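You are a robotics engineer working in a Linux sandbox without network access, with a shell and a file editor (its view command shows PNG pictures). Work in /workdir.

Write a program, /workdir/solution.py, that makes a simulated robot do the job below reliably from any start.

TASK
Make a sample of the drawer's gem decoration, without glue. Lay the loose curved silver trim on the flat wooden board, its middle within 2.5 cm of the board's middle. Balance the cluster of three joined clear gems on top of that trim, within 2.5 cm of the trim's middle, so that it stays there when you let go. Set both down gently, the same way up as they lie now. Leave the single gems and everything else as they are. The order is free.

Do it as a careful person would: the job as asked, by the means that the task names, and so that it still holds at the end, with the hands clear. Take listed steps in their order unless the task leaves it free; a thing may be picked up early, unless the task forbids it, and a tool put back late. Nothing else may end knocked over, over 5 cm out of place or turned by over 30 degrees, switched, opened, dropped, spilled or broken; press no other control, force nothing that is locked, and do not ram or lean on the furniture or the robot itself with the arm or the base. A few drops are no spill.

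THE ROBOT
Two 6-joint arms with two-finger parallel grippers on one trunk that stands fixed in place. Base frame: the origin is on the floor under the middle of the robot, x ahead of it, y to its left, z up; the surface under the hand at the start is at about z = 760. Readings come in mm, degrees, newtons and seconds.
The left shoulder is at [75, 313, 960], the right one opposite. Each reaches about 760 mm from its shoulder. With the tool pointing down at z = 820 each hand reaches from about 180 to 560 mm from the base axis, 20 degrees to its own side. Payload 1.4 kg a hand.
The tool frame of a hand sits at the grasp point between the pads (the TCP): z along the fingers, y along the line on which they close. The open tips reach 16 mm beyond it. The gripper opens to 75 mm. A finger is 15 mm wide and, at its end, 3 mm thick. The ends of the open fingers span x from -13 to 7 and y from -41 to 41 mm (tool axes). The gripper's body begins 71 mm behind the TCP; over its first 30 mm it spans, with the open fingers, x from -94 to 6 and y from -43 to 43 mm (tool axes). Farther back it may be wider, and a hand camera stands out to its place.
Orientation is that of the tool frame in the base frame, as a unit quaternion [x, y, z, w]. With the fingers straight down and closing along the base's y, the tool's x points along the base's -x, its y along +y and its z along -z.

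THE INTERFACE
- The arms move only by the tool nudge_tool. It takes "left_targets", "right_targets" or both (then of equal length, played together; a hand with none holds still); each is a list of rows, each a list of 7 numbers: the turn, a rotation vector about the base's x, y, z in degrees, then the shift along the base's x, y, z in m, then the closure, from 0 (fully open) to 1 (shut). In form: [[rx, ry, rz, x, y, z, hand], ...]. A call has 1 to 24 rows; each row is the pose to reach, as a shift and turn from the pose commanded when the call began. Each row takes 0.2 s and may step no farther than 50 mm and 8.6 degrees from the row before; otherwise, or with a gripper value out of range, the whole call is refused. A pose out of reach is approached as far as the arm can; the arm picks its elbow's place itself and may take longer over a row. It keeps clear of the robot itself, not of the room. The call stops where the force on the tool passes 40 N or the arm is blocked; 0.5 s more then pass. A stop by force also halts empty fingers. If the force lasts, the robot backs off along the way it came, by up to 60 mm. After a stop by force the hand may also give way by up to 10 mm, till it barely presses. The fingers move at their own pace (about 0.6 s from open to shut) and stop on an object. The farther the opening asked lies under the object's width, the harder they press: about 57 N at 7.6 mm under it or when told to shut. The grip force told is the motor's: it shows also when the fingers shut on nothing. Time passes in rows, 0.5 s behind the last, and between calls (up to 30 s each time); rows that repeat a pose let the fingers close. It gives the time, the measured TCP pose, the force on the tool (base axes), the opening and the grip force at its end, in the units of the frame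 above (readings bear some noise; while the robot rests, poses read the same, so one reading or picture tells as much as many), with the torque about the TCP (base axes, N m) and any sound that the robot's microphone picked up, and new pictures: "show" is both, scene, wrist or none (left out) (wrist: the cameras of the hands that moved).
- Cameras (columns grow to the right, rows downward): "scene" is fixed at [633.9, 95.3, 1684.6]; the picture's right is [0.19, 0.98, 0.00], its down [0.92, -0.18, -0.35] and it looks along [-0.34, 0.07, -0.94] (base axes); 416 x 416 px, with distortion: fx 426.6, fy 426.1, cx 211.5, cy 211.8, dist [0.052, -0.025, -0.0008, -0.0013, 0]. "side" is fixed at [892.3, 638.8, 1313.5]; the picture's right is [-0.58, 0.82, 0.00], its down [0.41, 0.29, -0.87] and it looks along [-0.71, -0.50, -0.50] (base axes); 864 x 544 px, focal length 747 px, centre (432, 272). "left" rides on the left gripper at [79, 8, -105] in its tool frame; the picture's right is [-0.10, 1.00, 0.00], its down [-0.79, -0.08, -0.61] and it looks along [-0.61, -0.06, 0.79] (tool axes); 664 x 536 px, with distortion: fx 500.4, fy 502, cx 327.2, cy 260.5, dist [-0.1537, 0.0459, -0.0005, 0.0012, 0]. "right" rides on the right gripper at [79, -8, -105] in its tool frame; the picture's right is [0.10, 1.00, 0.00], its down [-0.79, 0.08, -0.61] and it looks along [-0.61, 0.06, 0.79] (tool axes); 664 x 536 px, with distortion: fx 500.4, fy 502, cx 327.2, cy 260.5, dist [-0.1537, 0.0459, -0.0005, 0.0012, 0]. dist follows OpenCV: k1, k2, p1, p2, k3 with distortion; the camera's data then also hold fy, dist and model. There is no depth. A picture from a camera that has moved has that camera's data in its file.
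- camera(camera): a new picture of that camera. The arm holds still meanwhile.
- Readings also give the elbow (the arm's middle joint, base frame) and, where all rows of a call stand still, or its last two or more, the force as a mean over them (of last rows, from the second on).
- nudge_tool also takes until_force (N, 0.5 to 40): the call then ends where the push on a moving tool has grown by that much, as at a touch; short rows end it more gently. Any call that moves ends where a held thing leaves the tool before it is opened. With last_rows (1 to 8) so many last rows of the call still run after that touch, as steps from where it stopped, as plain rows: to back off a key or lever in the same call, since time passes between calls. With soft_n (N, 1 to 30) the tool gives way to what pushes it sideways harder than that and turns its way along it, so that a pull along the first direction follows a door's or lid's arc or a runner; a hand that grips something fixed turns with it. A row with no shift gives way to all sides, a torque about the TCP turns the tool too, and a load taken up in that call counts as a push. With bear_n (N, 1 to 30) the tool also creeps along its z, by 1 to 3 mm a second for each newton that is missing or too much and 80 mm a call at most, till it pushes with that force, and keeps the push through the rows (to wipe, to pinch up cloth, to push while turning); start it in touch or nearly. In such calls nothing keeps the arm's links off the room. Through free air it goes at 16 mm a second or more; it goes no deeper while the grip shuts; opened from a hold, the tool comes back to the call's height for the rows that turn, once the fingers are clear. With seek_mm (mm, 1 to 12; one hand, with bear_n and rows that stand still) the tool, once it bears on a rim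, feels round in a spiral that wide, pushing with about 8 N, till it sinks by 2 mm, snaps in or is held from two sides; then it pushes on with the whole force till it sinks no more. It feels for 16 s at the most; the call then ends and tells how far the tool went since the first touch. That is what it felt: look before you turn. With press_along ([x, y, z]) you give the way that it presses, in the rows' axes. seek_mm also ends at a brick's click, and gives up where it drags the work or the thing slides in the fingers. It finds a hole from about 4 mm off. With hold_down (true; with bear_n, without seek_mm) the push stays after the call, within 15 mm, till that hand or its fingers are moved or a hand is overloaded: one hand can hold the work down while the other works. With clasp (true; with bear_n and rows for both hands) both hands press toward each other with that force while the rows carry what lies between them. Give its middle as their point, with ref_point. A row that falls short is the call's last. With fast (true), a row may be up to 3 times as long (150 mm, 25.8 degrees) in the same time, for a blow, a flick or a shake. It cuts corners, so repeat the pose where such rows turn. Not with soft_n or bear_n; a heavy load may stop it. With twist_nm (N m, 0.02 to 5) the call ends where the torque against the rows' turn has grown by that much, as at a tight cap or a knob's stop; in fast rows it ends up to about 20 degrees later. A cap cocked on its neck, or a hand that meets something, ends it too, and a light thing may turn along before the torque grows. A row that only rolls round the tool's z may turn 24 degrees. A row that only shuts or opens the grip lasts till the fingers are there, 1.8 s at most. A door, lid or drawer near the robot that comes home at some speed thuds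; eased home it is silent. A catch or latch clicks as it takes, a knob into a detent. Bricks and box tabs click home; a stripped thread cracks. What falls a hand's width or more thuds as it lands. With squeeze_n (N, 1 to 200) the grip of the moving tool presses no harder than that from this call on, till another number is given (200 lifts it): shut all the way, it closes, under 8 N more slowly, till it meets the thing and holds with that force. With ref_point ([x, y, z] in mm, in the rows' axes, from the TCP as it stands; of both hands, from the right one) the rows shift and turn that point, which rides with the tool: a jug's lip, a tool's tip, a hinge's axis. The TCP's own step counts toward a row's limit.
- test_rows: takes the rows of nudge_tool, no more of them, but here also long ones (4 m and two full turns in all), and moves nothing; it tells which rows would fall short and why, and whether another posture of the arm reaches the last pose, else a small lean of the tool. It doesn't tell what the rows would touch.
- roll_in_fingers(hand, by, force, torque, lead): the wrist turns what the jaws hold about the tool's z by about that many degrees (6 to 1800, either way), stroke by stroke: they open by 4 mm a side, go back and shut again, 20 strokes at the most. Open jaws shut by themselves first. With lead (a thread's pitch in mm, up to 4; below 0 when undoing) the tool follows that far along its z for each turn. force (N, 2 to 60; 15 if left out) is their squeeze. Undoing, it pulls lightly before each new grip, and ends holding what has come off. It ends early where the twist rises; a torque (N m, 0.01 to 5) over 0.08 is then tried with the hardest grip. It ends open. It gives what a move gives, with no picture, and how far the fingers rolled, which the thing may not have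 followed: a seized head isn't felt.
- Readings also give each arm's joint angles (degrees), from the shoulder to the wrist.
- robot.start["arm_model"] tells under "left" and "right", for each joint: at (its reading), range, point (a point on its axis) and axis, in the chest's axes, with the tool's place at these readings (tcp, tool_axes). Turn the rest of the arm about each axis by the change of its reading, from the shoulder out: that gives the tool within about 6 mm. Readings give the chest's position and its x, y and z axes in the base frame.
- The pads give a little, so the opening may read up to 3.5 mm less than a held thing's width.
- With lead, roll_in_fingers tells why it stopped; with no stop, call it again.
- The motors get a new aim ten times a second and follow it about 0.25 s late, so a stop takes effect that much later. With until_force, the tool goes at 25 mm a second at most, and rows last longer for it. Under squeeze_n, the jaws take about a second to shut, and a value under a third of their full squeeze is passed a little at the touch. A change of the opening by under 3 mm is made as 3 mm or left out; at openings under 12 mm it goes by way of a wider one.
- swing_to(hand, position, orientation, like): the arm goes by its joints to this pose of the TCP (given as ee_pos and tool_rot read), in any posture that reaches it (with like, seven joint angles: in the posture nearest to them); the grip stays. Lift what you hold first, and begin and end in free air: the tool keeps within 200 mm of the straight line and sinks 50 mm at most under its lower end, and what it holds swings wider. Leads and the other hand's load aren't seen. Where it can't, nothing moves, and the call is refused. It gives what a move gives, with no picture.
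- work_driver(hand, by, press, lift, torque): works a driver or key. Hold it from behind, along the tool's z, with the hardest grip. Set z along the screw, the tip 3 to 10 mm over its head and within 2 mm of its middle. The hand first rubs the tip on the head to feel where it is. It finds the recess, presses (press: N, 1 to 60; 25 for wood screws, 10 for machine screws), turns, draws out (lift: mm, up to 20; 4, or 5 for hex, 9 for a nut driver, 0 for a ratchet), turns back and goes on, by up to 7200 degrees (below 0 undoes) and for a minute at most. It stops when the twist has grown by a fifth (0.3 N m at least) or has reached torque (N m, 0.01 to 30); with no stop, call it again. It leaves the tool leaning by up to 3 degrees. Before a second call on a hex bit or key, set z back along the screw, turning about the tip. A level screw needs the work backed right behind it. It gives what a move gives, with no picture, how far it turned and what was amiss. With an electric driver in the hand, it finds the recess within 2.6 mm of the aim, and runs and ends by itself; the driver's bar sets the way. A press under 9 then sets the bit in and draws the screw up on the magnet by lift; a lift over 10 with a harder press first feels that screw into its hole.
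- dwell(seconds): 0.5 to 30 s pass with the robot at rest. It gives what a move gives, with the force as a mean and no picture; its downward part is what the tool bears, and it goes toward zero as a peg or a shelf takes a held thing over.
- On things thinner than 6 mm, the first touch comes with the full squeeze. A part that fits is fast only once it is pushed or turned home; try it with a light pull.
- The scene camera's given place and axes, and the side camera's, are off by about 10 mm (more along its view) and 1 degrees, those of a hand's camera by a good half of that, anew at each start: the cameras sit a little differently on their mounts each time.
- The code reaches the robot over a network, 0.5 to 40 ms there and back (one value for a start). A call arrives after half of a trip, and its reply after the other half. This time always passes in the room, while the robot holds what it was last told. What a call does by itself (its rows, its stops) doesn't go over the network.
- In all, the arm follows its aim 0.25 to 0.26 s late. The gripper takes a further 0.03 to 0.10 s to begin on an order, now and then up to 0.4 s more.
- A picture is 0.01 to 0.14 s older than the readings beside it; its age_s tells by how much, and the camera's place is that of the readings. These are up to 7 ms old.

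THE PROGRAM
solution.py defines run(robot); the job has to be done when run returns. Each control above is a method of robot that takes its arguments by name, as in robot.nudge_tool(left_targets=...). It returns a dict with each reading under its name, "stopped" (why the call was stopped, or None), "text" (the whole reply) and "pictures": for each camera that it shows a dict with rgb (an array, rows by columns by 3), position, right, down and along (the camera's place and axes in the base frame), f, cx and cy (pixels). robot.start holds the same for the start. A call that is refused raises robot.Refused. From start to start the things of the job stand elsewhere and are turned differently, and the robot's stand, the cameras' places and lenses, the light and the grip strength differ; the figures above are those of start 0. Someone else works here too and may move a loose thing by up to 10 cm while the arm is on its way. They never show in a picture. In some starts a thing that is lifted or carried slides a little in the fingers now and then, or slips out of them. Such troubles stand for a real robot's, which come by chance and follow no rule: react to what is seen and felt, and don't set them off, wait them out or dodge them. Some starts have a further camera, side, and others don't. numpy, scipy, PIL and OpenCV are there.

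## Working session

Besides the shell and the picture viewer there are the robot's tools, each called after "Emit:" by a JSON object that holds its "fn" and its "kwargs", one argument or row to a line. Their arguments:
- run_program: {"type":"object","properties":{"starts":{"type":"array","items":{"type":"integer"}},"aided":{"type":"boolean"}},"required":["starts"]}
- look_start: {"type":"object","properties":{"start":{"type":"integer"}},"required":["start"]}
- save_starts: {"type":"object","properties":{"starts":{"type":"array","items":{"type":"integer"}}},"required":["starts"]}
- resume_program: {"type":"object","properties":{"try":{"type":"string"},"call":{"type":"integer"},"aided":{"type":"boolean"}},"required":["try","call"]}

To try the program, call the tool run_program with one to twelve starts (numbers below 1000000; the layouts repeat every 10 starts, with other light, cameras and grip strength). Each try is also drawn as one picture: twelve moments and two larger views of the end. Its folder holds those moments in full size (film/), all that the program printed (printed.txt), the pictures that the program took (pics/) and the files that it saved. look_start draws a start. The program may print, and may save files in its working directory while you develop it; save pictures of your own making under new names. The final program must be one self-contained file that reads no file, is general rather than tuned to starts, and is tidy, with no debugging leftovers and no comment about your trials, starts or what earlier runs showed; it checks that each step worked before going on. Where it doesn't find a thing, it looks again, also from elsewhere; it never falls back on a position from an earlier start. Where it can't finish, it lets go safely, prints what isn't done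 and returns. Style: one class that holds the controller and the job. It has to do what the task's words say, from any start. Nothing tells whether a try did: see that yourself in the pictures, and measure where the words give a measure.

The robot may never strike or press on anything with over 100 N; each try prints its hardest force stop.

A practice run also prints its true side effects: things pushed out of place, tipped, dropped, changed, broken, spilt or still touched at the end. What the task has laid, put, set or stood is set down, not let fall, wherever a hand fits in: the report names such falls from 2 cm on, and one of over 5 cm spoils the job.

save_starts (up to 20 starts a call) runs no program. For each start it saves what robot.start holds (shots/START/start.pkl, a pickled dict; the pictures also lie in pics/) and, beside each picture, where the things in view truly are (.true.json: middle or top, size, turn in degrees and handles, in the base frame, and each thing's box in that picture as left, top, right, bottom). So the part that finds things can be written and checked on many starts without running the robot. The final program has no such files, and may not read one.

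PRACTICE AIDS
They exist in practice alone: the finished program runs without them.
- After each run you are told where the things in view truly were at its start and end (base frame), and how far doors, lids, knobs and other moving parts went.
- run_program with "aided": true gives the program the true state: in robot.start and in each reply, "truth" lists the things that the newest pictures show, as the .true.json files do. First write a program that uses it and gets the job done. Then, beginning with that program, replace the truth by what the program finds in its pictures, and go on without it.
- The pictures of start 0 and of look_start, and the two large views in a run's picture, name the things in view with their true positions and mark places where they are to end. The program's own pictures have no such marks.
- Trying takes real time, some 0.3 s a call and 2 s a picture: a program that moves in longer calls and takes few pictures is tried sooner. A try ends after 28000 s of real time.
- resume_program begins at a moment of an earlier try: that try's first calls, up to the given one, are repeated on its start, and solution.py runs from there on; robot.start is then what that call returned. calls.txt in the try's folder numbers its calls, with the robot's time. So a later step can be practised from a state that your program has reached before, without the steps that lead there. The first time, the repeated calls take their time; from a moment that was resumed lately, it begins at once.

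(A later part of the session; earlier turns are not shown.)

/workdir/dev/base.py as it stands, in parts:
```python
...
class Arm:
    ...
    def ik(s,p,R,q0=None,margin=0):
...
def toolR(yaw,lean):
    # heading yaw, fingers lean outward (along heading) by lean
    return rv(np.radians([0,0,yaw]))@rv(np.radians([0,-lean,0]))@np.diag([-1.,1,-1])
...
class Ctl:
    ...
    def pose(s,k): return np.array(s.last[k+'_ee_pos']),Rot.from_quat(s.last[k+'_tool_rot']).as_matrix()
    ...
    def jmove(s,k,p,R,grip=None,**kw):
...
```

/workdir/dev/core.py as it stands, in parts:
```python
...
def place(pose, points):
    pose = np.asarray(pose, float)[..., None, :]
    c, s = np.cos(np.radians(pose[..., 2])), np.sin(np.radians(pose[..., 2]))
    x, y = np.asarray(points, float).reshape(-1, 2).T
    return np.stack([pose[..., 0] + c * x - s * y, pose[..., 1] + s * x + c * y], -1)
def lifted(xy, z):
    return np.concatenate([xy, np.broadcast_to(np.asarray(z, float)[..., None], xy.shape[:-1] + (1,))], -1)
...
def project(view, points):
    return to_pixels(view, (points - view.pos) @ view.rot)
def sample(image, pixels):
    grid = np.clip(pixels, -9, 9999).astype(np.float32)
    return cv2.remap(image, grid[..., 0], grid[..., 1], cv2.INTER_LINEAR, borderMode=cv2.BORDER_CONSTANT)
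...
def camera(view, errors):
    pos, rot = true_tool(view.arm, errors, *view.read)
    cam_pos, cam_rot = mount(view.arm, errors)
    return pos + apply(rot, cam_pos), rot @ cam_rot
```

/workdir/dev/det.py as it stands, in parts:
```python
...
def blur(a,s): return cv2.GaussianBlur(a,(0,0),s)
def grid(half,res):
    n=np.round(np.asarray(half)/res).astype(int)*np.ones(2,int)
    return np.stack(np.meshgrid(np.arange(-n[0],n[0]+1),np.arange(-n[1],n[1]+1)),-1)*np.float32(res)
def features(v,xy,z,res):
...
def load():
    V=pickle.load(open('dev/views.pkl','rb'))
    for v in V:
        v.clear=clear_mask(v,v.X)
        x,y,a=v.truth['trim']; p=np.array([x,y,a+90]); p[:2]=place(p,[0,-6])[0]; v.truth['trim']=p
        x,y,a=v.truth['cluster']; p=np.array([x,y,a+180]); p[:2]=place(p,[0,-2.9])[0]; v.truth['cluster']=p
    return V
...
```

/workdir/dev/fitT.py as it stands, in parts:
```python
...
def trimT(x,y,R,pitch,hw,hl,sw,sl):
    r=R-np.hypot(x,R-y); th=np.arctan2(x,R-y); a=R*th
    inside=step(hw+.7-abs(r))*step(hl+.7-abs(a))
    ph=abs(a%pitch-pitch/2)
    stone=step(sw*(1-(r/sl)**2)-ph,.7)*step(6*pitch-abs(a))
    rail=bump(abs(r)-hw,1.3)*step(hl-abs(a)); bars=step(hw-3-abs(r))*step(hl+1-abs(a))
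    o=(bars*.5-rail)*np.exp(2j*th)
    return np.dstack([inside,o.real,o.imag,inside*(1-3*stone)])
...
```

View /workdir/m.png

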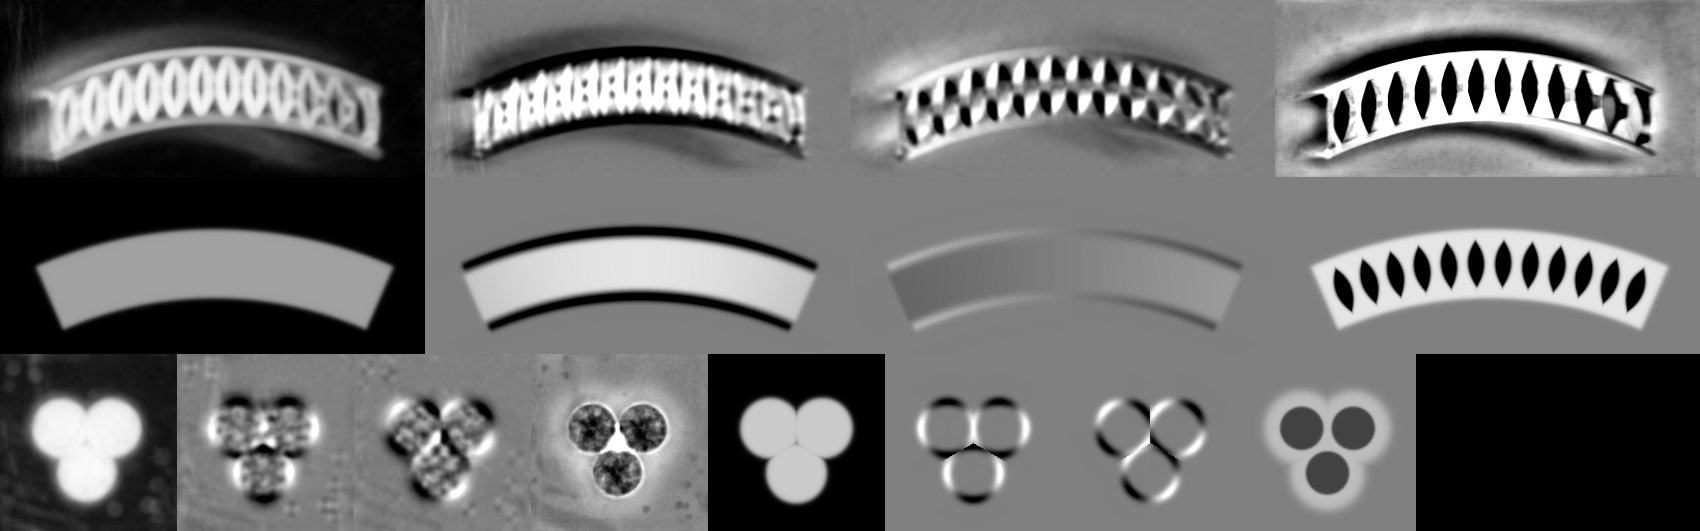

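```bash
cd /workdir && sed -i 's/r=R-np.hypot(x,R-y); th=np.arctan2(x,R-y); a=R\*th/r=y-x*x\/(2*R); th=np.arctan(x\/R); a=x/; s/o=(bars\*.5-rail)\*np.exp(2j\*th)/o=bars*.5-rail*np.exp(2j*th)/' dev/fitT.py && python dev/fitT.py
```

```text
[  0.96  -1.1   -0.   144.58  10.77  13.35  64.93   2.98  10.83   0.64   0.77   0.76   0.49   0.12] 1428.9745034537332
[-0.    0.28  0.   11.91  8.67 12.23 10.66  0.79  0.58  0.58  0.49  0.14] 433.61569727225776
```

View /workdir/m.png

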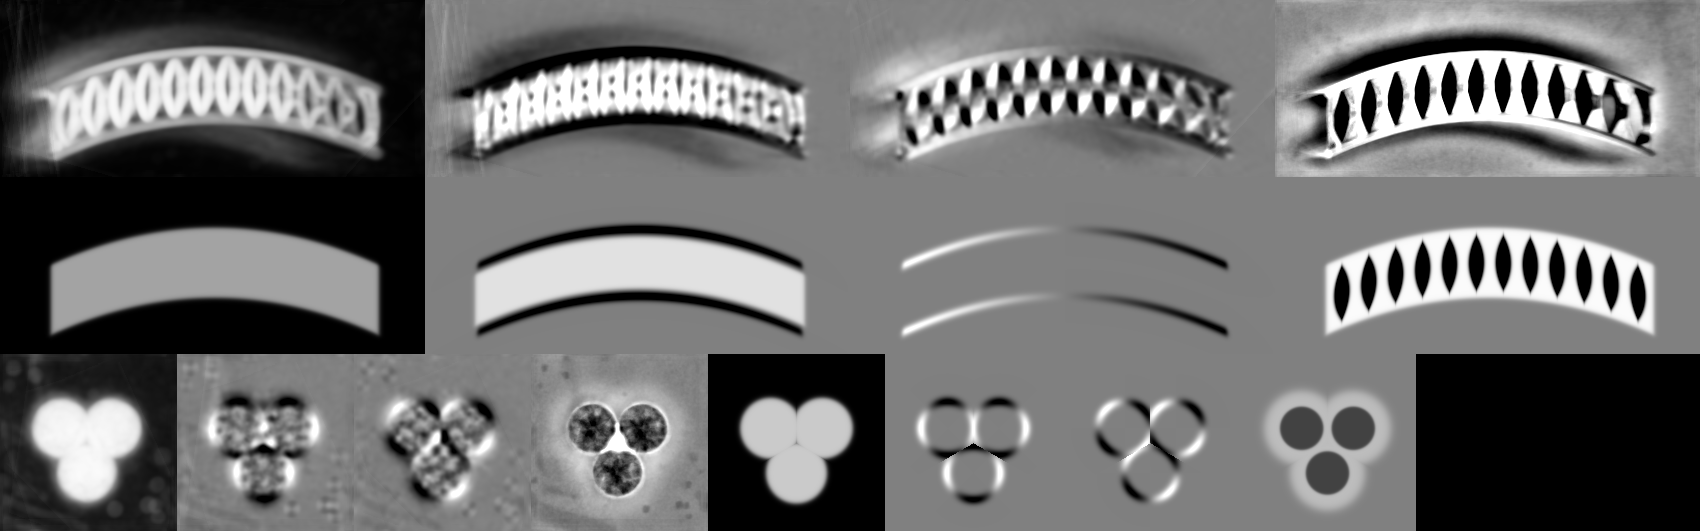

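```bash
cd /workdir
python - <<'E'
import json,glob
for s in range(10):
    T={}
    for k in (s,s+10):
      for f in glob.glob(f'shots/{k}/pics/*.true.json'):
        d=json.load(open(f)); d=d if isinstance(d,list) else d.get('things',d)
        for t in d:
            if k==s or t['name'] not in T: T[t['name']]=t
    print(s)
    for n,t in sorted(T.items()):
        print('   ',n,[round(x) for x in t.get('centre',t.get('top',[]))],[round(x) for x in t.get('size',[])],t.get('yaw'))
E
```

```text
0
    black gem [602, 581, 767] [20, 20, 6] -136.0
    blue dish [605, 575, 773] [128, 125, 25] -90.0
    clear gem [614, 443, 767] [20, 20, 6] -67.0
    gem cluster [385, -109, 763] [40, 38, 6] 135.0
    hot glue gun [655, -328, 832] [238, 74, 142] 90.0
    orange gem [609, 559, 767] [20, 20, 6] -83.0
    silicone mat [655, -300, 761] [250, 190, 2] -90.0
    silver trim [518, 146, 772] [42, 128, 24] -90.0
    trial board [346, 73, 764] [200, 110, 9] -102.0
    white dish [605, 425, 773] [128, 125, 25] -90.0
1
    clear gem [557, 421, 767] [20, 20, 6] -133.0
    gem cluster [340, -181, 763] [40, 38, 6] -113.0
    glue gun switch [605, -302, 887] [] None
    glue gun trigger [605, -330, 808] [] None
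    glue stick [605, -352, 893] [11, 11, 100] -90.0
    hot glue gun [605, -328, 832] [238, 74, 142] 90.0
    silicone mat [605, -300, 761] [250, 190, 2] -90.0
    silver trim [454, 16, 772] [42, 128, 24] -90.0
    trial board [294, 199, 764] [200, 110, 9] 64.0
    white dish [555, 425, 773] [128, 125, 25] -90.0
2
    gem cluster [437, 3, 763] [40, 38, 6] -83.0
    glue gun switch [655, -302, 887] [] None
    glue gun trigger [655, -330, 808] [] None
    glue stick [655, -352, 893] [11, 11, 100] -90.0
    hot glue gun [655, -328, 832] [238, 74, 142] 90.0
    silicone mat [655, -300, 761] [250, 190, 2] -90.0
    silver trim [503, -60, 772] [42, 128, 24] -90.0
    trial board [403, 164, 764] [200, 110, 9] -6.0
3
    clear gem [685, 477, 767] [20, 20, 6] -128.0
    gem cluster [447, -76, 763] [40, 38, 6] -14.0
    silver trim [539, 98, 772] [42, 128, 24] -90.0
    trial board [375, 275, 764] [200, 110, 9] 87.0
    white dish [655, 475, 773] [128, 125, 25] -90.0
4
    clear gem [636, 488, 767] [20, 20, 6] 154.0
    gem cluster [487, -112, 763] [40, 38, 6] 91.0
    glue gun switch [705, -252, 887] [] None
    glue gun trigger [705, -280, 808] [] None
    glue stick [705, -302, 893] [11, 11, 100] -90.0
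    hot glue gun [705, -278, 832] [238, 74, 142] 90.0
    silver trim [564, 30, 772] [42, 128, 24] -90.0
    trial board [491, 230, 764] [200, 110, 9] -172.0
5
    clear gem [557, 421, 767] [20, 20, 6] -133.0
    gem cluster [373, -145, 763] [40, 38, 6] 18.0
    glue gun trigger [605, -330, 808] [] None
    glue stick [605, -352, 893] [11, 11, 100] -90.0
    hot glue gun [605, -328, 832] [238, 74, 142] 90.0
    silicone mat [605, -300, 761] [250, 190, 2] -90.0
    silver trim [451, 78, 772] [42, 128, 24] -90.0
    trial board [283, 131, 764] [200, 110, 9] 78.0
    trimmed drawer [807, 100, 841] [450, 367, 161] -90.0
    white dish [555, 425, 773] [128, 125, 25] -90.0
6
    clear gem [628, 363, 767] [20, 20, 6] -137.0
    gem cluster [421, -100, 763] [40, 38, 6] -175.0
    glue gun switch [705, -352, 887] [] None
    glue gun trigger [705, -380, 808] [] None
    glue stick [705, -402, 893] [11, 11, 100] -90.0
    hot glue gun [705, -378, 832] [238, 74, 142] 90.0
    silicone mat [705, -350, 761] [250, 190, 2] -90.0
    silver trim [520, -49, 772] [42, 128, 24] -90.0
    trial board [382, 122, 764] [200, 110, 9] 105.0
7
    black gem [532, 555, 767] [20, 20, 6] 67.0
    clear gem [564, 443, 767] [20, 20, 6] -67.0
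    gem cluster [269, -46, 763] [40, 38, 6] 2.0
    silver trim [436, 126, 772] [42, 128, 24] -90.0
    trial board [290, 100, 764] [200, 110, 9] -90.0
    white dish [555, 425, 773] [128, 125, 25] -90.0
    wooden block [670, 400, 772] [22, 22, 24] -80.0
8
    clear gem [599, 397, 767] [20, 20, 6] -8.0
    gem cluster [308, -173, 763] [40, 38, 6] -98.0
    glue gun switch [655, -302, 887] [] None
    glue gun trigger [655, -330, 808] [] None
    glue stick [655, -352, 893] [11, 11, 100] -90.0
    hot glue gun [655, -328, 832] [238, 74, 142] 90.0
    silver trim [497, -34, 772] [42, 128, 24] -90.0
    trial board [367, 131, 764] [200, 110, 9] -91.0
9
    clear gem [635, 427, 767] [20, 20, 6] -128.0
    gem cluster [471, -95, 763] [40, 38, 6] 100.0
    glue gun trigger [655, -330, 808] [] None
    hot glue gun [655, -328, 832] [238, 74, 142] 90.0
    silicone mat [655, -300, 761] [250, 190, 2] -90.0
    silver trim [519, 124, 772] [42, 128, 24] -90.0
    trial board [333, 70, 764] [200, 110, 9] 81.0
    white dish [605, 425, 773] [128, 125, 25] -90.0
```

```bash
cd /workdir && cat > dev/w.py <<'E'
from det import *
import glob,json
np.set_printoptions(precision=2,suppress=True,linewidth=170)
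V=load(); R={}
def stats(v,b):
    G=grid((125,80),3); pix=project(v,lifted(place(b,G).reshape(G.shape),769)); rgb=sample(v.rgb.astype(np.float32),pix); ok=sample(v.clear,pix)>0
    ins=(abs(G[...,0])<92)&(abs(G[...,1])<47)&ok; out=((abs(G[...,0])>112)|(abs(G[...,1])>67))&ok
    if ins.sum()<300 or out.sum()<200: return
    im=v.rgb[v.clear>0].astype(float); white=np.percentile(im,70,axis=0)
    f=(rgb[...,0]-rgb[...,2])/white.max(); g=rgb[...,0]/white[0]-rgb[...,2]/white[2]
    return np.r_[np.percentile(f[ins],[10,50]),np.percentile(f[out],[50,90]),np.percentile(g[ins],[10,50]),np.percentile(g[out],[50,90])]
for v in V:
    s=stats(v,v.truth['board'])
    if s is not None: R.setdefault(v.tag[:3],[]).append(s)
for k,a in R.items(): a=np.array(a); print(k,len(a),a.min(0)[[0,1]],a.max(0)[[2,3]],'|',a.min(0)[[4,5]],a.max(0)[[6,7]])
E
python dev/w.py
```

```text
20l 12 [0.35 0.4 ] [0.05 0.09] | [0.26 0.29] [-0.01  0.08]
20r 10 [0.34 0.4 ] [0.03 0.21] | [0.27 0.3 ] [-0.01  0.18]
21l 10 [0.35 0.4 ] [0.07 0.18] | [0.18 0.26] [-0.01  0.13]
22l 12 [0.3  0.33] [0.12 0.14] | [0.18 0.22] [0.02 0.05]
22r 11 [0.28 0.39] [0.17 0.19] | [0.12 0.23] [0.01 0.02]
23l 10 [0.33 0.38] [0.08 0.19] | [0.07 0.12] [-0.02  0.16]
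23r 7 [0.35 0.39] [0.06 0.22] | [0.13 0.2 ] [0.   0.17]
24l 10 [0.35 0.41] [0.13 0.14] | [0.23 0.3 ] [-0.02 -0.  ]
24r 8 [0.37 0.43] [0.1  0.12] | [0.31 0.36] [-0.01  0.04]
25l 10 [0.4  0.43] [0.13 0.22] | [0.18 0.21] [-0.01  0.12]
26l 10 [0.29 0.37] [0.06 0.19] | [0.09 0.2 ] [-0.02  0.15]
26r 9 [0.37 0.44] [0.18 0.32] | [0.22 0.32] [0.02 0.2 ]
27l 11 [0.33 0.36] [0.03 0.18] | [0.15 0.19] [-0.02  0.15]
27r 11 [0.34 0.37] [0.1  0.39] | [0.13 0.2 ] [0.09 0.39]
28l 10 [0.31 0.38] [0.08 0.09] | [0.18 0.28] [-0.01 -0.  ]
28r 7 [0.31 0.38] [0.04 0.05] | [0.15 0.21] [-0.03 -0.01]
29l 10 [0.38 0.42] [0.09 0.19] | [0.26 0.3 ] [-0.    0.15]
29r 9 [0.37 0.4 ] [0.07 0.24] | [0.3  0.32] [0.   0.17]
```

```bash
cd /workdir && cat > dev/det2.py <<'E'
from det import load,clear_mask,blur,grid,show
from core import *
import pickle,sys,time
np.set_printoptions(precision=2,suppress=True,linewidth=170)
def soft(d,w=1.0): return .5+.5*np.tanh(d/w)
def bump(d,w=1.3): return np.exp(-.5*(d/w)**2)
def balanced(plus,minus): return plus-minus*plus.sum()/minus.sum()
def trim_pattern(x,y):
    r=y-x*x/289; depth=np.minimum(13.4-abs(r),65-abs(x))
    inside=soft(depth+.7)
    stones=soft(3*(1-(r/10.8)**2)-abs(x%10.77-5.385),.7)*inside
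    edges=.5*soft(depth+1)*soft(10.4-abs(r))-bump(abs(r)-13.4)*soft(65-abs(x))*np.exp(2j*np.arctan(x/144.5))
    return [.5*balanced(inside,soft(depth+12)*soft(-3-depth)),edges,.5*balanced(soft(depth),stones)]
def cluster_pattern(x,y):
    w=(x+1j*y)[...,None]-11.9*np.exp(1j*np.radians([90,210,330]))
    w=np.take_along_axis(w,abs(w).argmin(-1)[...,None],-1)[...,0]; d=abs(w)
    return [.6*balanced(soft(11-d),soft(20-d)*soft(d-13.5)),bump(d-10.6)*np.exp(2j*np.angle(w)),.4*balanced(soft(13-d)*soft(d-9,.6),soft(8.7-d,.6))]
def board_pattern(x,y):
    depth=np.minimum(100-abs(x),55-abs(y))
    return [balanced(soft(depth,3)*soft(25-depth,3),soft(-depth,3)*soft(depth+20,3))]
def texture(rgb,ok,res):
    g=np.log(rgb.mean(2)+20)
    gy,gx=np.gradient(blur(g,.6/res),res)
    xx,xy,yy=(blur(a,max(.7/res,.6)) for a in (gx*gx,gx*gy,gy*gy))
    n=xx+yy+max(6*np.percentile((xx+yy)[ok>0],40),.012**2)
    hp=g-blur(g*ok,5/res)/(blur(ok,5/res)+1e-6)
    return np.dstack([(xx+yy)/n-.5,(xx-yy)/n,2*xy/n,hp/np.hypot(hp,.1)])
def woodness(rgb,ok,res):
    return np.tanh(((rgb[...,:1]-rgb[...,2:])/np.percentile(rgb[ok>0,0],70)-.25)/.12)
K=dict(board=SimpleNamespace(pattern=board_pattern,features=woodness,half=(125,80),period=180,coarse=(4,5),fine=(2,1)),
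       trim=SimpleNamespace(pattern=trim_pattern,features=texture,half=(80,42),period=360,coarse=(2,6),fine=(.5,1)),
       cluster=SimpleNamespace(pattern=cluster_pattern,features=texture,half=(34,34),period=120,coarse=(1.5,12),fine=(.5,2)))
from functools import cache
@cache
def template(name,res,yaw,wide):
    k=K[name]; G=grid(np.hypot(*k.half) if wide and name!='cluster' else np.add(k.half,(0,.15*k.half[0])),res)
    p=k.pattern(*np.moveaxis(place((0,0,-yaw),G).reshape(G.shape),-1,0))
    if len(p)>1:
        e=p[1]*np.exp(2j*np.radians(yaw)); p=[p[0],e.real,e.imag,p[2]]
    T=np.dstack(p).astype(np.float32)
    return T/(T*T).sum()
def match(v,name,pose,z,reach,res,yaws,wide):
    k=K[name]; size=np.array(template(name,res,0,wide).shape[1::-1])//2
    n=np.round(np.asarray(reach)/res).astype(int)*np.ones(2,int); sub=2 if res>1 else 1
    G=grid((size+n)*res,res/sub); pix=project(v,lifted(place(pose,G).reshape(G.shape),z))
    ok=sample(v.clear,pix).astype(np.float32)
    if ok.sum()<100: return pose,0,0
    F=k.features(sample(v.rgb,pix).astype(np.float32),ok,res/sub)*ok[...,None]
    if sub>1: F=blur(F,.8)[::2,::2]; ok=ok[::2,::2]
    F=np.ascontiguousarray(F,np.float32)
    best=max((cv2.minMaxLoc(cv2.matchTemplate(F,template(name,res,a,wide),cv2.TM_CCORR))[1::2]+(a,) for a in yaws))
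    s,(i,j),a=best; T=template(name,res,a,wide); w=(T*T).sum(2)
    vis=(w*ok[j:j+w.shape[0],i:i+w.shape[1]]).sum()/w.sum()
    return np.r_[place(pose,(np.array([i,j])-n)*res)[0],pose[2]+a],s,vis
def find(v,name,centre,z,reach):
    k=K[name]
    p,s0,vis=match(v,name,np.r_[centre,0],z,reach,k.coarse[0],range(0,k.period,k.coarse[1]),True)
    p,s,vis=match(v,name,p,z,13 if name=='trim' else 5,k.fine[0],range(-8,9,k.fine[1]),False)
    return p,s,vis,s0
if __name__=='__main__':
    cv2.setNumThreads(1)
    V=load(); name=sys.argv[1]; z=dict(board=769,trim=783,cluster=764)[name]; out=[]
    for v in V[::int(sys.argv[2])]:
        t0=time.time(); p,s,vis,s0=find(v,name,(400,50),z,(250,400)); t=v.truth[name]; per=K[name].period
        e=np.r_[place((0,0,-t[2]),p[:2]-t[:2])[0],(p[2]-t[2]+per/2)%per-per/2]
        tv=match(v,name,t,z,2,1,[0],False)
        out.append((v.tag,p,s,vis,s0,e,tv[1],tv[2],np.linalg.norm(np.r_[t[:2],z]-v.pos),time.time()-t0))
    pickle.dump(out,open(f'dev/res_{name}.pkl','wb'))
E
cat > dev/rep.py <<'E'
import pickle,sys,numpy as np
np.set_printoptions(precision=2,suppress=True,linewidth=170)
for name in sys.argv[1:]:
    R=pickle.load(open(f'dev/res_{name}.pkl','rb'))
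    hit=[r for r in R if np.hypot(*r[5][:2])<20]; miss=[r for r in R if np.hypot(*r[5][:2])>=20]
    print(name,'time',np.mean([r[-1] for r in R]),'hits',len(hit),'miss',len(miss))
    h=[r for r in hit if r[3]>.85]
    print(' hit(vis>.85)',len(h),'score pct',np.percentile([r[2] for r in h],[0,5,25,50,95]),'coarse',np.percentile([r[4] for r in h],[0,5,25,50,95]),'err mean',np.mean([r[5] for r in h],0),'sd',np.std([r[5] for r in h],0))
    print(' low hits',[(r[0],round(r[2],2),round(r[3],2),round(r[8])) for r in sorted(h,key=lambda r:r[2])[:6]])
    print(' big err',[(r[0],r[5].round(0).tolist(),round(r[2],2),round(r[3],2),round(r[8])) for r in hit if (np.hypot(*r[5][:2])>6 or abs(r[5][2])>6) and r[3]>.6])
    print(' false',[(r[0],r[1].round(0).tolist(),round(r[2],2),round(r[3],2),round(r[4],2)) for r in sorted(miss,key=lambda r:-r[2])[:10]])
    print(' missed visible',[(r[0],round(r[6],2),round(r[7],2),round(r[8])) for r in miss if r[7]>.8])
E
(time python dev/det2.py cluster 1) 2>&1 | tail -5 & (time python dev/det2.py board 1) 2>&1 | tail -5; wait; python dev/rep.py cluster board | sed 's/np.float[0-9]*//g'
```

```text
real	0m47.546s
user	0m41.146s
sys	0m5.980s
Still running in the background as job /tmp/bash_jobs.1000/33d24289b763 (pid 2097).
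```

```bash
cat /tmp/bash_jobs.1000/33d24289b763/stdout /tmp/bash_jobs.1000/33d24289b763/stderr
```

```text
real	0m47.546s
user	0m41.146s
sys	0m5.980s

real	11m45.546s
user	11m8.872s
sys	0m23.162s
cluster time 2.606982108828747 hits 130 miss 139
 hit(vis>.85) 104 score pct [0.49 0.56 0.64 0.7  0.85] coarse [0.42 0.51 0.6  0.66 0.81] err mean [-0.52  0.24  0.19] sd [2.95 2.94 1.26]
 low hits [('26l18', 0.49, (1.0), 199), ('22r32', 0.54, (1.0), 298), ('29l10', 0.55, (0.99), 511), ('21l19', 0.55, (1.0), 197), ('29l16', 0.56, (1.0), 237), ('29l18', 0.56, (1.0), 208)]
 big err [('20l3', [-4.0, 5.0, -1.0], 0.62, (1.0), 437), ('20r32', [-1.0, -6.0, 1.0], 0.73, (1.0), 238), ('21l9', [9.0, 2.0, 1.0], 0.65, (1.0), 678), ('21l10', [10.0, 7.0, 9.0], 0.57, (1.0), 634), ('21l16', [-1.0, 8.0, 1.0], 0.7, (1.0), 292), ('21l17', [-3.0, 7.0, -1.0], 0.58, (1.0), 230), ('25l16', [-5.0, 6.0, 0.0], 0.83, (1.0), 230), ('26l9', [-0.0, 9.0, -1.0], 0.65, (1.0), 460), ('26r37', [-7.0, 1.0, -1.0], 0.64, (1.0), 194), ('28l3', [12.0, -3.0, 2.0], 0.66, (1.0), 598), ('28l7', [10.0, -1.0, 0.0], 0.61, (0.84), 530), ('28l9', [6.0, -2.0, 0.0], 0.71, (1.0), 624), ('29l3', [-6.0, 2.0, 0.0], 0.65, (1.0), 455)]
 false [('23l18', [462.0, -94.0, 44.0], 0.49, (1.0), 0.42), ('29l12', [468.0, 132.0, 30.0], 0.43, (1.0), 0.41), ('28l8', [259.0, -90.0, 82.0], 0.42, (1.0), 0.41), ('27l13', [386.0, 134.0, 38.0], 0.41, (1.0), 0.4), ('29l11', [468.0, 132.0, 30.0], 0.41, (1.0), 0.39), ('20l12', [467.0, 157.0, 34.0], 0.4, (1.0), 0.39), ('21l7', [209.0, -25.0, 88.0], 0.4, (1.0), 0.36), ('24r24', [511.0, 38.0, 30.0], 0.4, (0.73), 0.38), ('28l1', [447.0, -23.0, 36.0], 0.4, (1.0), 0.39), ('28r25', [263.0, 377.0, 82.0], 0.39, (1.0), 0.37)]
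 missed visible [('23l18', 0.06, (1.0), 192)]
board time 0.16290323264536805 hits 178 miss 91
 hit(vis>.85) 120 score pct [0.72 0.78 0.85 0.89 0.99] coarse [0.69 0.77 0.84 0.88 0.98] err mean [ 0.03 -0.05 -0.03] sd [1.21 1.18 0.35]
 low hits [('26r24', 0.72, (0.92), 278), ('27r28', 0.74, (0.89), 319), ('22r22', 0.75, (0.87), 284), ('27r27', 0.76, (0.86), 299), ('26r23', 0.78, (0.85), 297), ('28r25', 0.78, (0.89), 267)]
 big err []
 false [('27l18', [338.0, 50.0, -1.0], 0.33, (0.52), 0.33), ('26r22', [406.0, 23.0, 103.0], 0.33, (0.46), 0.32), ('22r33', [450.0, 160.0, -2.0], 0.31, (0.36), 0.3), ('27l16', [332.0, 58.0, 4.0], 0.31, (0.36), 0.3), ('27l17', [250.0, 56.0, -3.0], 0.28, (0.28), 0.26), ('28r23', [324.0, 80.0, 2.0], 0.28, (0.29), 0.27), ('27r32', [632.0, 278.0, 20.0], 0.27, (0.26), 0.26), ('27r31', [651.0, 321.0, 49.0], 0.27, (0.3), 0.26), ('22r34', [452.0, 156.0, 170.0], 0.26, (0.58), 0.26), ('21l19', [572.0, -341.0, 163.0], 0.26, (0.27), 0.26)]
 missed visible []
```

```bash
cd /workdir && (time python dev/det2.py trim 3 > /tmp/trim.log 2>&1 &) ; python - <<'E'
import sys; sys.path.insert(0,'dev')
from det2 import *
V={v.tag:v for v in load()}
R=pickle.load(open('dev/res_cluster.pkl','rb'))
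logs={}
for r in R:
    if r[8]<310 and r[2]>.45:
        v=V[r[0]]; s=r[0][:2]
        if s not in logs: logs={s:pickle.load(open(f'runs/004_start{s}/log.pkl','rb'))[1]}
        i=int(r[0][3:]); l=logs[s][i]; k=v.arm.side
        P=np.r_[v.truth['cluster'][:2],764]; du=project(v,np.r_[r[1][:2],764])-project(v,P)
        dq=np.array(l[k+'_joint angles'])[JOINTS]-np.array(logs[s][i-1][k+'_joint angles'])[JOINTS]
        print(r[0],'q',v.read[0].round(0),'dq',dq.round(0),'e',(r[1][:2]-P[:2]).round(1),'px',du.round(0),'age',l['pictures'][k]['age_s'],'F',l[k+'_ft_force'])
E
```

```text
20l16 q [ 66.  38.  79.  53. 113.  62.] dq [ 49. -18.  31. -24.  22.  51.] e [-1.4  0.7] px [ 1. -2.] age 0.023 F [2.7, -3.8, 0.3]
20l17 q [ 56.  49.  64.  57. 102.  54.] dq [-10.  12. -15.   4. -10.  -9.] e [-1.4  0.7] px [ 1. -2.] age 0.041 F [-3.2, 5.6, -0.5]
20l19 q [52. 57. 53. 60. 96. 32.] dq [ -5.  15. -15.  -1.  -6. -23.] e [0.4 1.6] px [ 4. -1.] age 0.048 F [-4.8, 5.0, -0.7]
20r31 q [ 43.  -8. 134.  32. 105.  33.] dq [-13. -72. 106. -38.  -6. -19.] e [-5.  -2.6] px [-3. -6.] age 0.027 F [1.0, 2.8, 0.7]
20r32 q [ 32.   1. 135.  16.  93.   5.] dq [-11.   9.   1. -16. -12. -28.] e [-4.8 -3.6] px [-2. -8.] age 0.045 F [1.1, 2.0, 0.8]
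20r34 q [ 30.  27. 103.  42.  85. -37.] dq [ -1.  36. -32.  16.  -8. -42.] e [-1.4 -3.8] px [-0. -8.] age 0.051 F [-3.6, -1.7, 0.2]
21l16 q [ 56.  35.  75.  50.  85. -14.] dq [ 19.  -4.  -1.  -5. -13. -48.] e [-7.3  2.2] px [-12.  -4.] age 0.104 F [-0.2, 2.5, -2.1]
21l17 q [ 68.  50.  63.  51. 111.  53.] dq [ 12.  15. -11.   1.  26.  68.] e [-7.2  0. ] px [-5. -9.] age 0.108 F [-0.7, 5.5, -0.4]
21l19 q [ 67.  62.  44.  61. 115.  63.] dq [ -3.  18. -22.   6.   4.   8.] e [-3.5 -0. ] px [-1. -5.] age 0.123 F [-6.1, 13.4, -0.6]
22l7 q [15. 29. 85. 72. 82. 52.] dq [-17.  54. -46.  16. -17.  29.] e [-1.8  2.2] px [ 5. -1.] age 0.035 F [-4.1, 1.3, -0.1]
22l11 q [ 49.  36.  76.  48. 108.  42.] dq [ 35.  31. -38.  -3.  24.  73.] e [-3.4 -1.3] px [-3. -6.] age 0.034 F [-4.8, 5.5, -1.3]
22l15 q [ 44.  19. 104.  40.  99.  25.] dq [  2. -37.  57. -24.  -4. -14.] e [-3.8 -0.4] px [-3. -4.] age 0.045 F [3.8, -2.8, -0.4]
22l16 q [38. 49. 58. 68. 95. 41.] dq [ -6.  29. -46.  28.  -4.  16.] e [-1.4  0.1] px [ 0. -3.] age 0.04 F [-10.2, 8.4, -1.7]
22l17 q [ 38.  45.  73.  50.  84. -22.] dq [ -0.  -4.  15. -18. -10. -63.] e [0.6 1.6] px [ 3. -3.] age 0.036 F [4.3, -3.2, 0.0]
22r28 q [31. 45. 58. 74. 92. 37.] dq [-9. -2. 11. -0. 17. 90.] e [ 0.6 -2.4] px [-5.  1.] age 0.051 F [3.3, 3.0, -0.1]
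22r29 q [30. 50. 55. 68. 95. 35.] dq [-2.  6. -3. -6.  2. -2.] e [ 0.2 -3.4] px [-8. -1.] age 0.027 F [-5.8, -3.1, -1.0]
22r32 q [ 34.  24.  89.  50.  84. -18.] dq [  6. -22.  27. -12. -11. -48.] e [-2.4 -1.4] px [ 3. -3.] age 0.018 F [3.7, 2.7, 0.6]
22r33 q [38. 53. 51. 72. 91. 24.] dq [  3.  29. -38.  22.   6.  42.] e [-1.9 -0.8] px [ 0. -4.] age 0.039 F [-5.8, -5.3, -0.6]
22r34 q [38. 40. 86. 37. 90. -2.] dq [  0. -14.  35. -36.  -1. -26.] e [-0.9 -0.9] px [ 0. -2.] age 0.037 F [5.0, 2.8, -0.2]
23l15 q [ 32.  36.  75.  53.  70. -48.] dq [  8.  -4.   2.   3. -26. -66.] e [-3.5  2.5] px [-6. -3.] age 0.031 F [5.3, -1.6, -0.4]
23l16 q [47. 38. 81. 38. 98. 19.] dq [ 15.   2.   6. -15.  28.  66.] e [-5.4  2.1] px [-3. -9.] age 0.035 F [-0.2, 0.3, 0.6]
23l18 q [ 44.  71.  25.  75.  87. -24.] dq [ -4.  40. -59.  33. -11. -44.] e [ 14.2 -21.1] px [21. 47.] age 0.023 F [-8.3, 7.9, -0.5]
23r32 q [32. 23. 92. 55. 94. 17.] dq [-13. -34.  52.  -7. -12. -21.] e [1.8 0.9] px [0. 3.] age 0.029 F [-3.8, -1.6, -3.1]
23r33 q [ 27.  22. 105.  33.  83. -20.] dq [ -6.  -0.  13. -23. -11. -36.] e [-0.4 -1.4] px [-1. -2.] age 0.014 F [3.8, 1.8, 1.4]
23r34 q [26. 59. 49. 76. 87. 36.] dq [ -1.  36. -56.  43.   4.  56.] e [2.5 1. ] px [4. 6.] age 0.041 F [-10.1, -4.8, -0.2]
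24l15 q [ 33.  53.  52.  61.  75. -46.] dq [  4.  -1.   4.   2. -23. -70.] e [1.1 3.5] px [ 2. -4.] age 0.027 F [-3.0, 2.9, -1.1]
24l16 q [ 37.  66.  35.  64.  75. -45.] dq [  4.  13. -18.   3.  -0.   1.] e [3.3 1.8] px [ 7. -3.] age 0.027 F [6.5, -4.6, 0.7]
24l18 q [ 42.  63.  43.  51.  85. -11.] dq [  5.   7.  -4. -12.  10.  35.] e [0.5 2.2] px [ 3. -3.] age 0.023 F [2.9, -1.6, 0.3]
24r29 q [ 45.  47.  63.  53. 110.  46.] dq [-4. -6. 17. -4. 22. 51.] e [-0.7  2.4] px [ 4. -1.] age 0.029 F [4.8, 4.5, 1.8]
24r33 q [ 15.  26.  87.  54.  77. -44.] dq [-21. -28.  35.   3. -25. -71.] e [ 2.1 -3.1] px [-5. -3.] age 0.018 F [4.4, 1.1, 1.4]
24r34 q [ 31.  34.  86.  50. 108.  59.] dq [ 16.   9.  -2.  -5.  30. 103.] e [-0.6  2.1] px [ 4. -2.] age 0.028 F [-3.3, -2.5, 0.4]
24r35 q [ 25.  60.  47.  74.  91. -19.] dq [ -6.  26. -39.  24. -17. -78.] e [ 1.1 -2.5] px [-6. -3.] age 0.014 F [-9.9, -4.0, 0.1]
25l15 q [ 61.  55.  38.  80. 100.  58.] dq [ 29.  28. -59.  36.   1.  25.] e [-1.6  0.3] px [ 0. -2.] age 0.107 F [-3.3, 7.2, -1.4]
25l16 q [56. 66. 30. 77. 93. 26.] dq [ -6.  11.  -8.  -3.  -6. -32.] e [ 6.3 -4.7] px [ 1. 14.] age 0.097 F [-6.8, 9.6, -0.3]
25l18 q [ 52.  54.  61.  48.  80. -28.] dq [ -4.  -2.  21. -29. -13. -55.] e [3.3 3.8] px [ 8. -6.] age 0.101 F [3.4, -4.4, -0.8]
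26l11 q [43. 49. 54. 66. 99. 39.] dq [ 25.  13. -20. -16.  23.  -9.] e [-1.3  1.4] px [ 2. -3.] age 0.127 F [-5.3, 4.7, -1.6]
26l15 q [49. 32. 87. 45. 94. 10.] dq [  8. -22.  35. -12. -12. -30.] e [-2.3  0.4] px [-2. -2.] age 0.125 F [3.7, -4.3, -0.1]
26l16 q [ 44.  38.  85.  34.  82. -19.] dq [ -5.   6.  -1. -10. -12. -30.] e [-0.3  3.4] px [ 2. -4.] age 0.118 F [-4.2, 3.8, 0.3]
26l18 q [ 44.  50.  67.  44.  79. -31.] dq [  0.  19. -21.   6.  -3. -12.] e [-1.3 -0.1] px [-3.  0.] age 0.105 F [-4.1, 4.1, -0.5]
26r34 q [ 26.  34.  78.  70.  93. -59.] dq [  5. -15.  17.  19.  -6. -82.] e [-0.8 -2.1] px [ 2. -3.] age 0.103 F [0.2, -1.2, -0.4]
26r35 q [ 34.  14. 120.  24. 100.  25.] dq [  8. -20.  42. -46.   7.  84.] e [-5.8 -1.1] px [ 1. -9.] age 0.132 F [2.3, 0.5, 1.1]
26r37 q [ 36.  22. 115.  23. 107.  39.] dq [ 2. 17. -6. -8.  7. 15.] e [-7.3 -0.1] px [  0. -12.] age 0.113 F [-0.5, -2.2, 0.6]
27l16 q [ 56.  25.  84.  67.  86. -42.] dq [ 29.   7. -23.  28. -13. -73.] e [0.4 2.3] px [-0. -4.] age 0.05 F [-3.0, 5.2, -2.3]
27l17 q [ 59.  35.  80.  62.  89. -17.] dq [ 3. 10. -4. -5.  2. 26.] e [0.2 1.9] px [ 1. -4.] age 0.024 F [-1.1, 0.8, 0.1]
27l18 q [ 64.  28. 104.  37. 105.  52.] dq [  4.  -8.  25. -25.  16.  69.] e [-3.4 -0.5] px [-4. -6.] age 0.038 F [2.0, -3.6, -1.5]
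27r24 q [ 50.  46.  54.  80.  79. -92.] dq [  1.  21. -36.  25.   1. -39.] e [2.6 1. ] px [-3. -3.] age 0.026 F [-6.5, -7.6, -3.2]
27r27 q [ 49.  40.  66.  73.  78. -79.] dq [ -12.   -6.   11.   -7.  -10. -185.] e [3.6 0.1] px [-4. -5.] age 0.052 F [0.8, 2.5, 0.0]
27r28 q [ 44.  28.  85.  61.  73. -68.] dq [ -5. -12.  19. -11.  -5.  11.] e [ 2.5 -1.6] px [-1. -5.] age 0.042 F [2.9, 2.9, 0.1]
27r34 q [ 51.  22.  91.  72.  91. -12.] dq [ -3. -31.  37.  14. -17. -59.] e [-0.2 -2.7] px [-1. -4.] age 0.04 F [1.8, 2.6, -0.1]
27r35 q [ 36.   9. 128.  34.  70. -63.] dq [-15. -13.  37. -38. -21. -51.] e [ 2.4 -5.5] px [-1. -8.] age 0.053 F [1.9, 2.5, 1.0]
27r37 q [ 44.  26. 107.  49.  87.  51.] dq [  8.  27. -20.   6.  18. 114.] e [-1.5 -0.4] px [-1. -4.] age 0.04 F [-2.2, -2.7, -0.2]
28l16 q [ 58.  37.  70.  57.  84. -19.] dq [ 18. -11.  11.   1. -17. -54.] e [-1.9  2.4] px [-3. -3.] age 0.023 F [0.9, -0.4, -1.0]
28l17 q [63. 66. 31. 79. 93. 34.] dq [  4.  28. -39.  21.   8.  53.] e [-2.9  0.8] px [-2. -5.] age 0.04 F [2.2, -2.8, 1.7]
28l19 q [62. 67. 31. 71. 92. 12.] dq [ -2.  10.  -9.  -8.  -0. -23.] e [-0.4  2.4] px [ 2. -5.] age 0.04 F [-1.3, 2.5, 0.5]
28r35 q [ 22. -24. 142.  44.  88.  -8.] dq [-11. -61.  65.  -3. -11. -33.] e [-0.3 -2.7] px [-4. -2.] age 0.018 F [3.0, 2.8, 1.9]
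28r36 q [ 26.   8. 124.  46.  90.  11.] dq [  4.  32. -17.   1.   2.  19.] e [-0.4 -0.6] px [-1. -1.] age 0.025 F [-2.3, -1.9, 0.0]
28r38 q [ 30.  18. 122.  43.  91. -36.] dq [  5.  18.  -2. -12.   1. -46.] e [ 0.7 -2.6] px [-4. -5.] age 0.028 F [-4.3, -1.7, 0.1]
29l15 q [ 38.  38.  76.  47.  82. -24.] dq [ 18.  -8.  12. -17. -10. -36.] e [-2.9  1.4] px [-4. -3.] age 0.03 F [6.2, -4.6, -0.3]
29l16 q [47. 46. 69. 43. 98. 20.] dq [ 9.  8. -7. -4. 16. 44.] e [-5.7  1. ] px [-5. -7.] age 0.042 F [-5.3, 4.4, -0.4]
29l18 q [ 42.  59.  49.  52.  82. -23.] dq [ -5.  19. -25.   6. -17. -44.] e [-1.9  4.1] px [-1. -8.] age 0.051 F [-6.2, 4.0, -0.5]
29r34 q [29. 28. 86. 59. 94. 24.] dq [-12. -23.  31.  -1.  -6.  -9.] e [-2.1  0. ] px [ 1. -3.] age 0.053 F [2.6, 2.0, 1.3]
29r35 q [ 27.  52.  52.  75.  90. -13.] dq [ -2.  24. -34.  16.  -4. -38.] e [-0.9 -1.1] px [-0. -3.] age 0.038 F [-5.4, -2.2, -0.3]
29r36 q [ 27.  54.  58.  66.  90. -14.] dq [ 0.  1.  6. -8. -0. -1.] e [-0.5 -0.8] px [-0. -2.] age 0.051 F [2.6, 1.1, 0.7]
```

```bash
cd /workdir && python - <<'E'
import pickle
log=pickle.load(open('runs/004_start23/log.pkl','rb'))[1]
for i in (17,18,30): print(i,log[i]['cmd'][0].round(0),log[i]['text'],'\n')
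E
cat runs/004_start23/printed.txt; sed -n 17,21p runs/004_start23/calls.txt | cut -c1-300; cat /tmp/trim.log
```

```text
17 [373. -34. 898.] clock: 44.7
left_ee_pos: [375.3, -34.2, 896.2]
left_tool_rot: [0.229, 0.951, -0.051, 0.203]
left_ft_force: [3.9, -2.9, 1.9]
left_moment: [-0.02, 0.0, -0.06]
left_width: 74.9
left_gripper_force: 0.0
left_joint angles: [47.8, 31.3, 0.0, 84.2, 41.6, 98.2, 19.1]
left_elbow: [166.1, 183.1, 1186.0]
right_ee_pos: [229.0, -398.9, 988.5]
right_tool_rot: [0.001, 1.0, -0.005, 0.0]
right_ft_force: [1.1, -0.2, 0.6]
right_moment: [-0.07, -0.03, -0.02]
right_width: 74.9
right_gripper_force: 0.1
right_joint angles: [-24.5, -8.3, 0.0, 110.3, 77.7, 90.6, -24.4]
right_elbow: [43.0, -292.1, 1221.0]
left joints allow a turn about the tool's z of: [140.0, -100.0]
chest position: [0.1, -0.0, 960.1]
chest axes: [[1.0, 0.0, 0.0], [0.0, 1.0, 0.0], [0.0, 0.0, 1.0]] 

18 [438. -51. 827.] clock: 46.6
left_ee_pos: [438.5, -53.7, 832.2]
left_tool_rot: [0.563, 0.823, -0.041, 0.072]
left_ft_force: [-8.3, 7.9, -0.5]
left_moment: [-0.02, -0.08, 0.08]
left_width: 55.9
left_gripper_force: 0.1
left_joint angles: [44.0, 71.3, 0.0, 25.2, 74.6, 86.8, -24.4]
left_elbow: [254.0, 112.0, 1044.9]
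right_ee_pos: [229.2, -398.7, 988.6]
right_tool_rot: [0.001, 1.0, -0.005, 0.0]
right_ft_force: [0.6, 1.1, 0.3]
right_moment: [-0.08, 0.01, -0.01]
right_width: 74.9
right_gripper_force: 0.0
right_joint angles: [-24.5, -8.3, 0.0, 110.3, 77.7, 90.6, -24.4]
right_elbow: [43.0, -292.1, 1221.0]
left joints allow a turn about the tool's z of: [90.0, -10.0]
chest position: [0.1, -0.0, 960.1]
chest axes: [[1.0, 0.0, 0.0], [0.0, 1.0, 0.0], [0.0, 0.0, 1.0]] 

30 [470.  90. 850.] clock: 74.8
left_ee_pos: [232.7, 400.8, 989.5]
left_tool_rot: [0.002, 1.0, -0.002, 0.0]
left_ft_force: [2.3, 1.0, 0.3]
left_moment: [-0.03, -0.02, -0.01]
left_width: 74.9
left_gripper_force: 0.0
left_joint angles: [-25.0, -7.2, 0.0, 109.1, 78.1, 89.8, -25.2]
left_elbow: [48.0, 294.0, 1222.0]
right_ee_pos: [470.0, 86.9, 847.9]
right_tool_rot: [-0.04, 0.977, 0.003, 0.21]
right_ft_force: [2.0, 2.0, 0.4]
right_moment: [-0.09, 0.02, -0.03]
right_width: 74.9
right_gripper_force: 0.1
right_joint angles: [45.4, 74.1, 0.0, 17.0, 70.5, 106.1, 38.1]
right_elbow: [252.0, -105.1, 1032.0]
right joints allow a turn about the tool's z of: [80.0, 0.0]
chest position: [0.1, -0.0, 960.1]
chest axes: [[1.0, 0.0, 0.0], [0.0, 1.0, 0.0], [0.0, 0.0, 1.0]] 

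17 43.4 s nudge_tool
18 44.7 s nudge_tool
19 46.6 s nudge_tool
20 47.9 s nudge_tool
21 52.0 s nudge_tool
```

```bash
cd /workdir && cp solution.py dev/collect1.py && (cat dev/base.py; cat <<'E'
def run(robot):
    c=Ctl(robot); k='right'
    T={t['name']:t for t in robot.start['truth']}
    b=np.array(T['trial board']['centre'])
    c.jmove('left',[200,520,990],toolR(40,0))
    az=np.arctan2(b[1]+300,b[0]-60)-.12; u=np.array([np.cos(az),np.sin(az),0])
    for r in (380,460,520,550,570,580,588,594,570,520,594,380):
        if c.jmove(k,np.array([60,-300,900])+r*u,toolR(np.degrees(az)+8,15),show='wrist') is None: continue
        if r>585:
            c.last=robot.camera(camera=k); c.log.append(dict(c.last,side=k,cmd=c.cmd[k])); print(list(c.last.keys()))
    pickle.dump((robot.start,c.log),open('log.pkl','wb'))
E
) > solution.py; python dev/rep.py trim | sed 's/np.float[0-9]*//g'
```

```text
Traceback (most recent call last):
  File "/workdir/dev/rep.py", line 4, in <module>
    R=pickle.load(open(f'dev/res_{name}.pkl','rb'))
                  ~~~~^^^^^^^^^^^^^^^^^^^^^^^^^^^^
FileNotFoundError: [Errno 2] No such file or directory: 'dev/res_trim.pkl'
```

Emit:
{"fn": "run_program", "kwargs": {
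  "starts": [23],
  "aided": true
}}

```text
start 23: the program ran to its end; ended at 11 s after 6 calls; force stops 0; side effects: none; picture: runs/005_start23/film.png
truly, at the start (base frame, mm): silver trim middle [539.0, 98.0, 772.0], turned -90.0 degrees; trial board middle [375.0, 275.0, 764.0], turned 87.0 degrees; gem cluster middle [447.0, -76.0, 763.0], turned -14.0 degrees; clear gem middle [636.0, 488.0, 767.0], turned 155.0 degrees; clear gem middle [657.0, 471.0, 767.0], turned -133.0 degrees; white dish middle [655.0, 475.0, 773.0], turned -90.0 degrees; clear gem middle [664.0, 493.0, 767.0], turned -67.0 degrees; clear gem middle [685.0, 477.0, 767.0], turned -128.0 degrees
truly, at the end (base frame, mm): silver trim middle [539.0, 98.0, 772.0], turned -90.0 degrees; trial board middle [375.0, 275.0, 764.0], turned 87.0 degrees; gem cluster middle [447.0, -76.0, 763.0], turned -14.0 degrees
left cmd [200. 520. 990.] err [-0.8  1.4 -0.3] [0.3 0.1 0.1] F [2.2, 2.8, 1.6] w 74.9 None
right cmd [281.2   9.  900. ] err [ 2.5 -1.1  4.9] [ 0.1 -0.4 -0.4] F [1.6, 1.2, 3.3] w 74.9 None
right cmd [327.7  74.1 900. ] err [ 1.4 -1.3  2.2] [-0.1 -0.2 -0.3] F [-3.5, -5.0, -1.1] w 74.9 None
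right cmd [362.6 122.8 900. ] err [-1.1 -4.6 -5.5] [-1.5  0.8 -0.3] F [4.1, 5.0, 0.5] w 74.9 None
unreachable right [380.0940345  147.25810119 900.        ]
unreachable right [391.73381757 163.52203214 900.        ]
unreachable right [397.55370911 171.65399762 900.        ]
unreachable right [402.20962234 178.15957    900.        ]
unreachable right [405.70155726 183.03874928 900.        ]
unreachable right [391.73381757 163.52203214 900.        ]
right cmd [362.6 122.8 900. ] err [ 0.3 -2.6 -8.9] [-1.3  0.7 -0.3] F [4.2, 5.4, -1.1] w 74.9 None
unreachable right [405.70155726 183.03874928 900.        ]
right cmd [281.2   9.  900. ] err [-1.9 -4.3 -9.9] [-1.7  0.9  0. ] F [-1.0, -1.6, -3.6] w 74.9 None
```

```bash
cd /workdir && python - <<'E'
import sys; sys.path.insert(0,'dev')
from base import *
st,_=pickle.load(open('runs/004_start23/log.pkl','rb')); a=Arm(st,'right')
az=np.arctan2(575,315)-.12; u=np.array([np.cos(az),np.sin(az),0])
for r in range(480,600,10): print(r,*[np.round(x,0) for x in a.ik(np.array([60,-300,835])+r*u,toolR(np.degrees(az)+8,15),margin=3)])
E
sed -i 's/for r in (380,460,520,550,570,580,588,594,570,520,594,380):/for r in (400,480,520,540,550,558,564,550,520,480,564,440,550):/; s/np.array(\[60,-300,900\])/np.array([60,-300,835])/; s/if r>585/if r>560/' solution.py
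```

```text
480 [54. 48. 70. 48. 88. -8.] 0.0
490 [54. 50. 65. 50. 88. -8.] 0.0
500 [54. 53. 60. 52. 88. -8.] 0.0
510 [54. 56. 54. 55. 88. -8.] 0.0
520 [54. 60. 47. 58. 88. -8.] 0.0
530 [54. 64. 38. 62. 88. -8.] 0.0
540 [54. 72. 24. 70. 88. -8.] 0.0
550 [54. 71. 25. 68. 88. -8.] 9.0
560 [54. 72. 25. 68. 88. -8.] 17.0
570 [54. 72. 25. 68. 88. -8.] 26.0
580 [54. 82.  5. 77. 88. -8.] 36.0
590 [54. 78. 13. 70. 88. -8.] 36.0
```

```bash
cd /workdir && sed -i 's/for r in (400,480,520,540,550,558,564,550,520,480,564,440,550):/for r in (400,480,510,525,532,537,541,532,510,480,541,440,537):/; s/if r>560/if r>540/' solution.py
```

```text
(no output)
```

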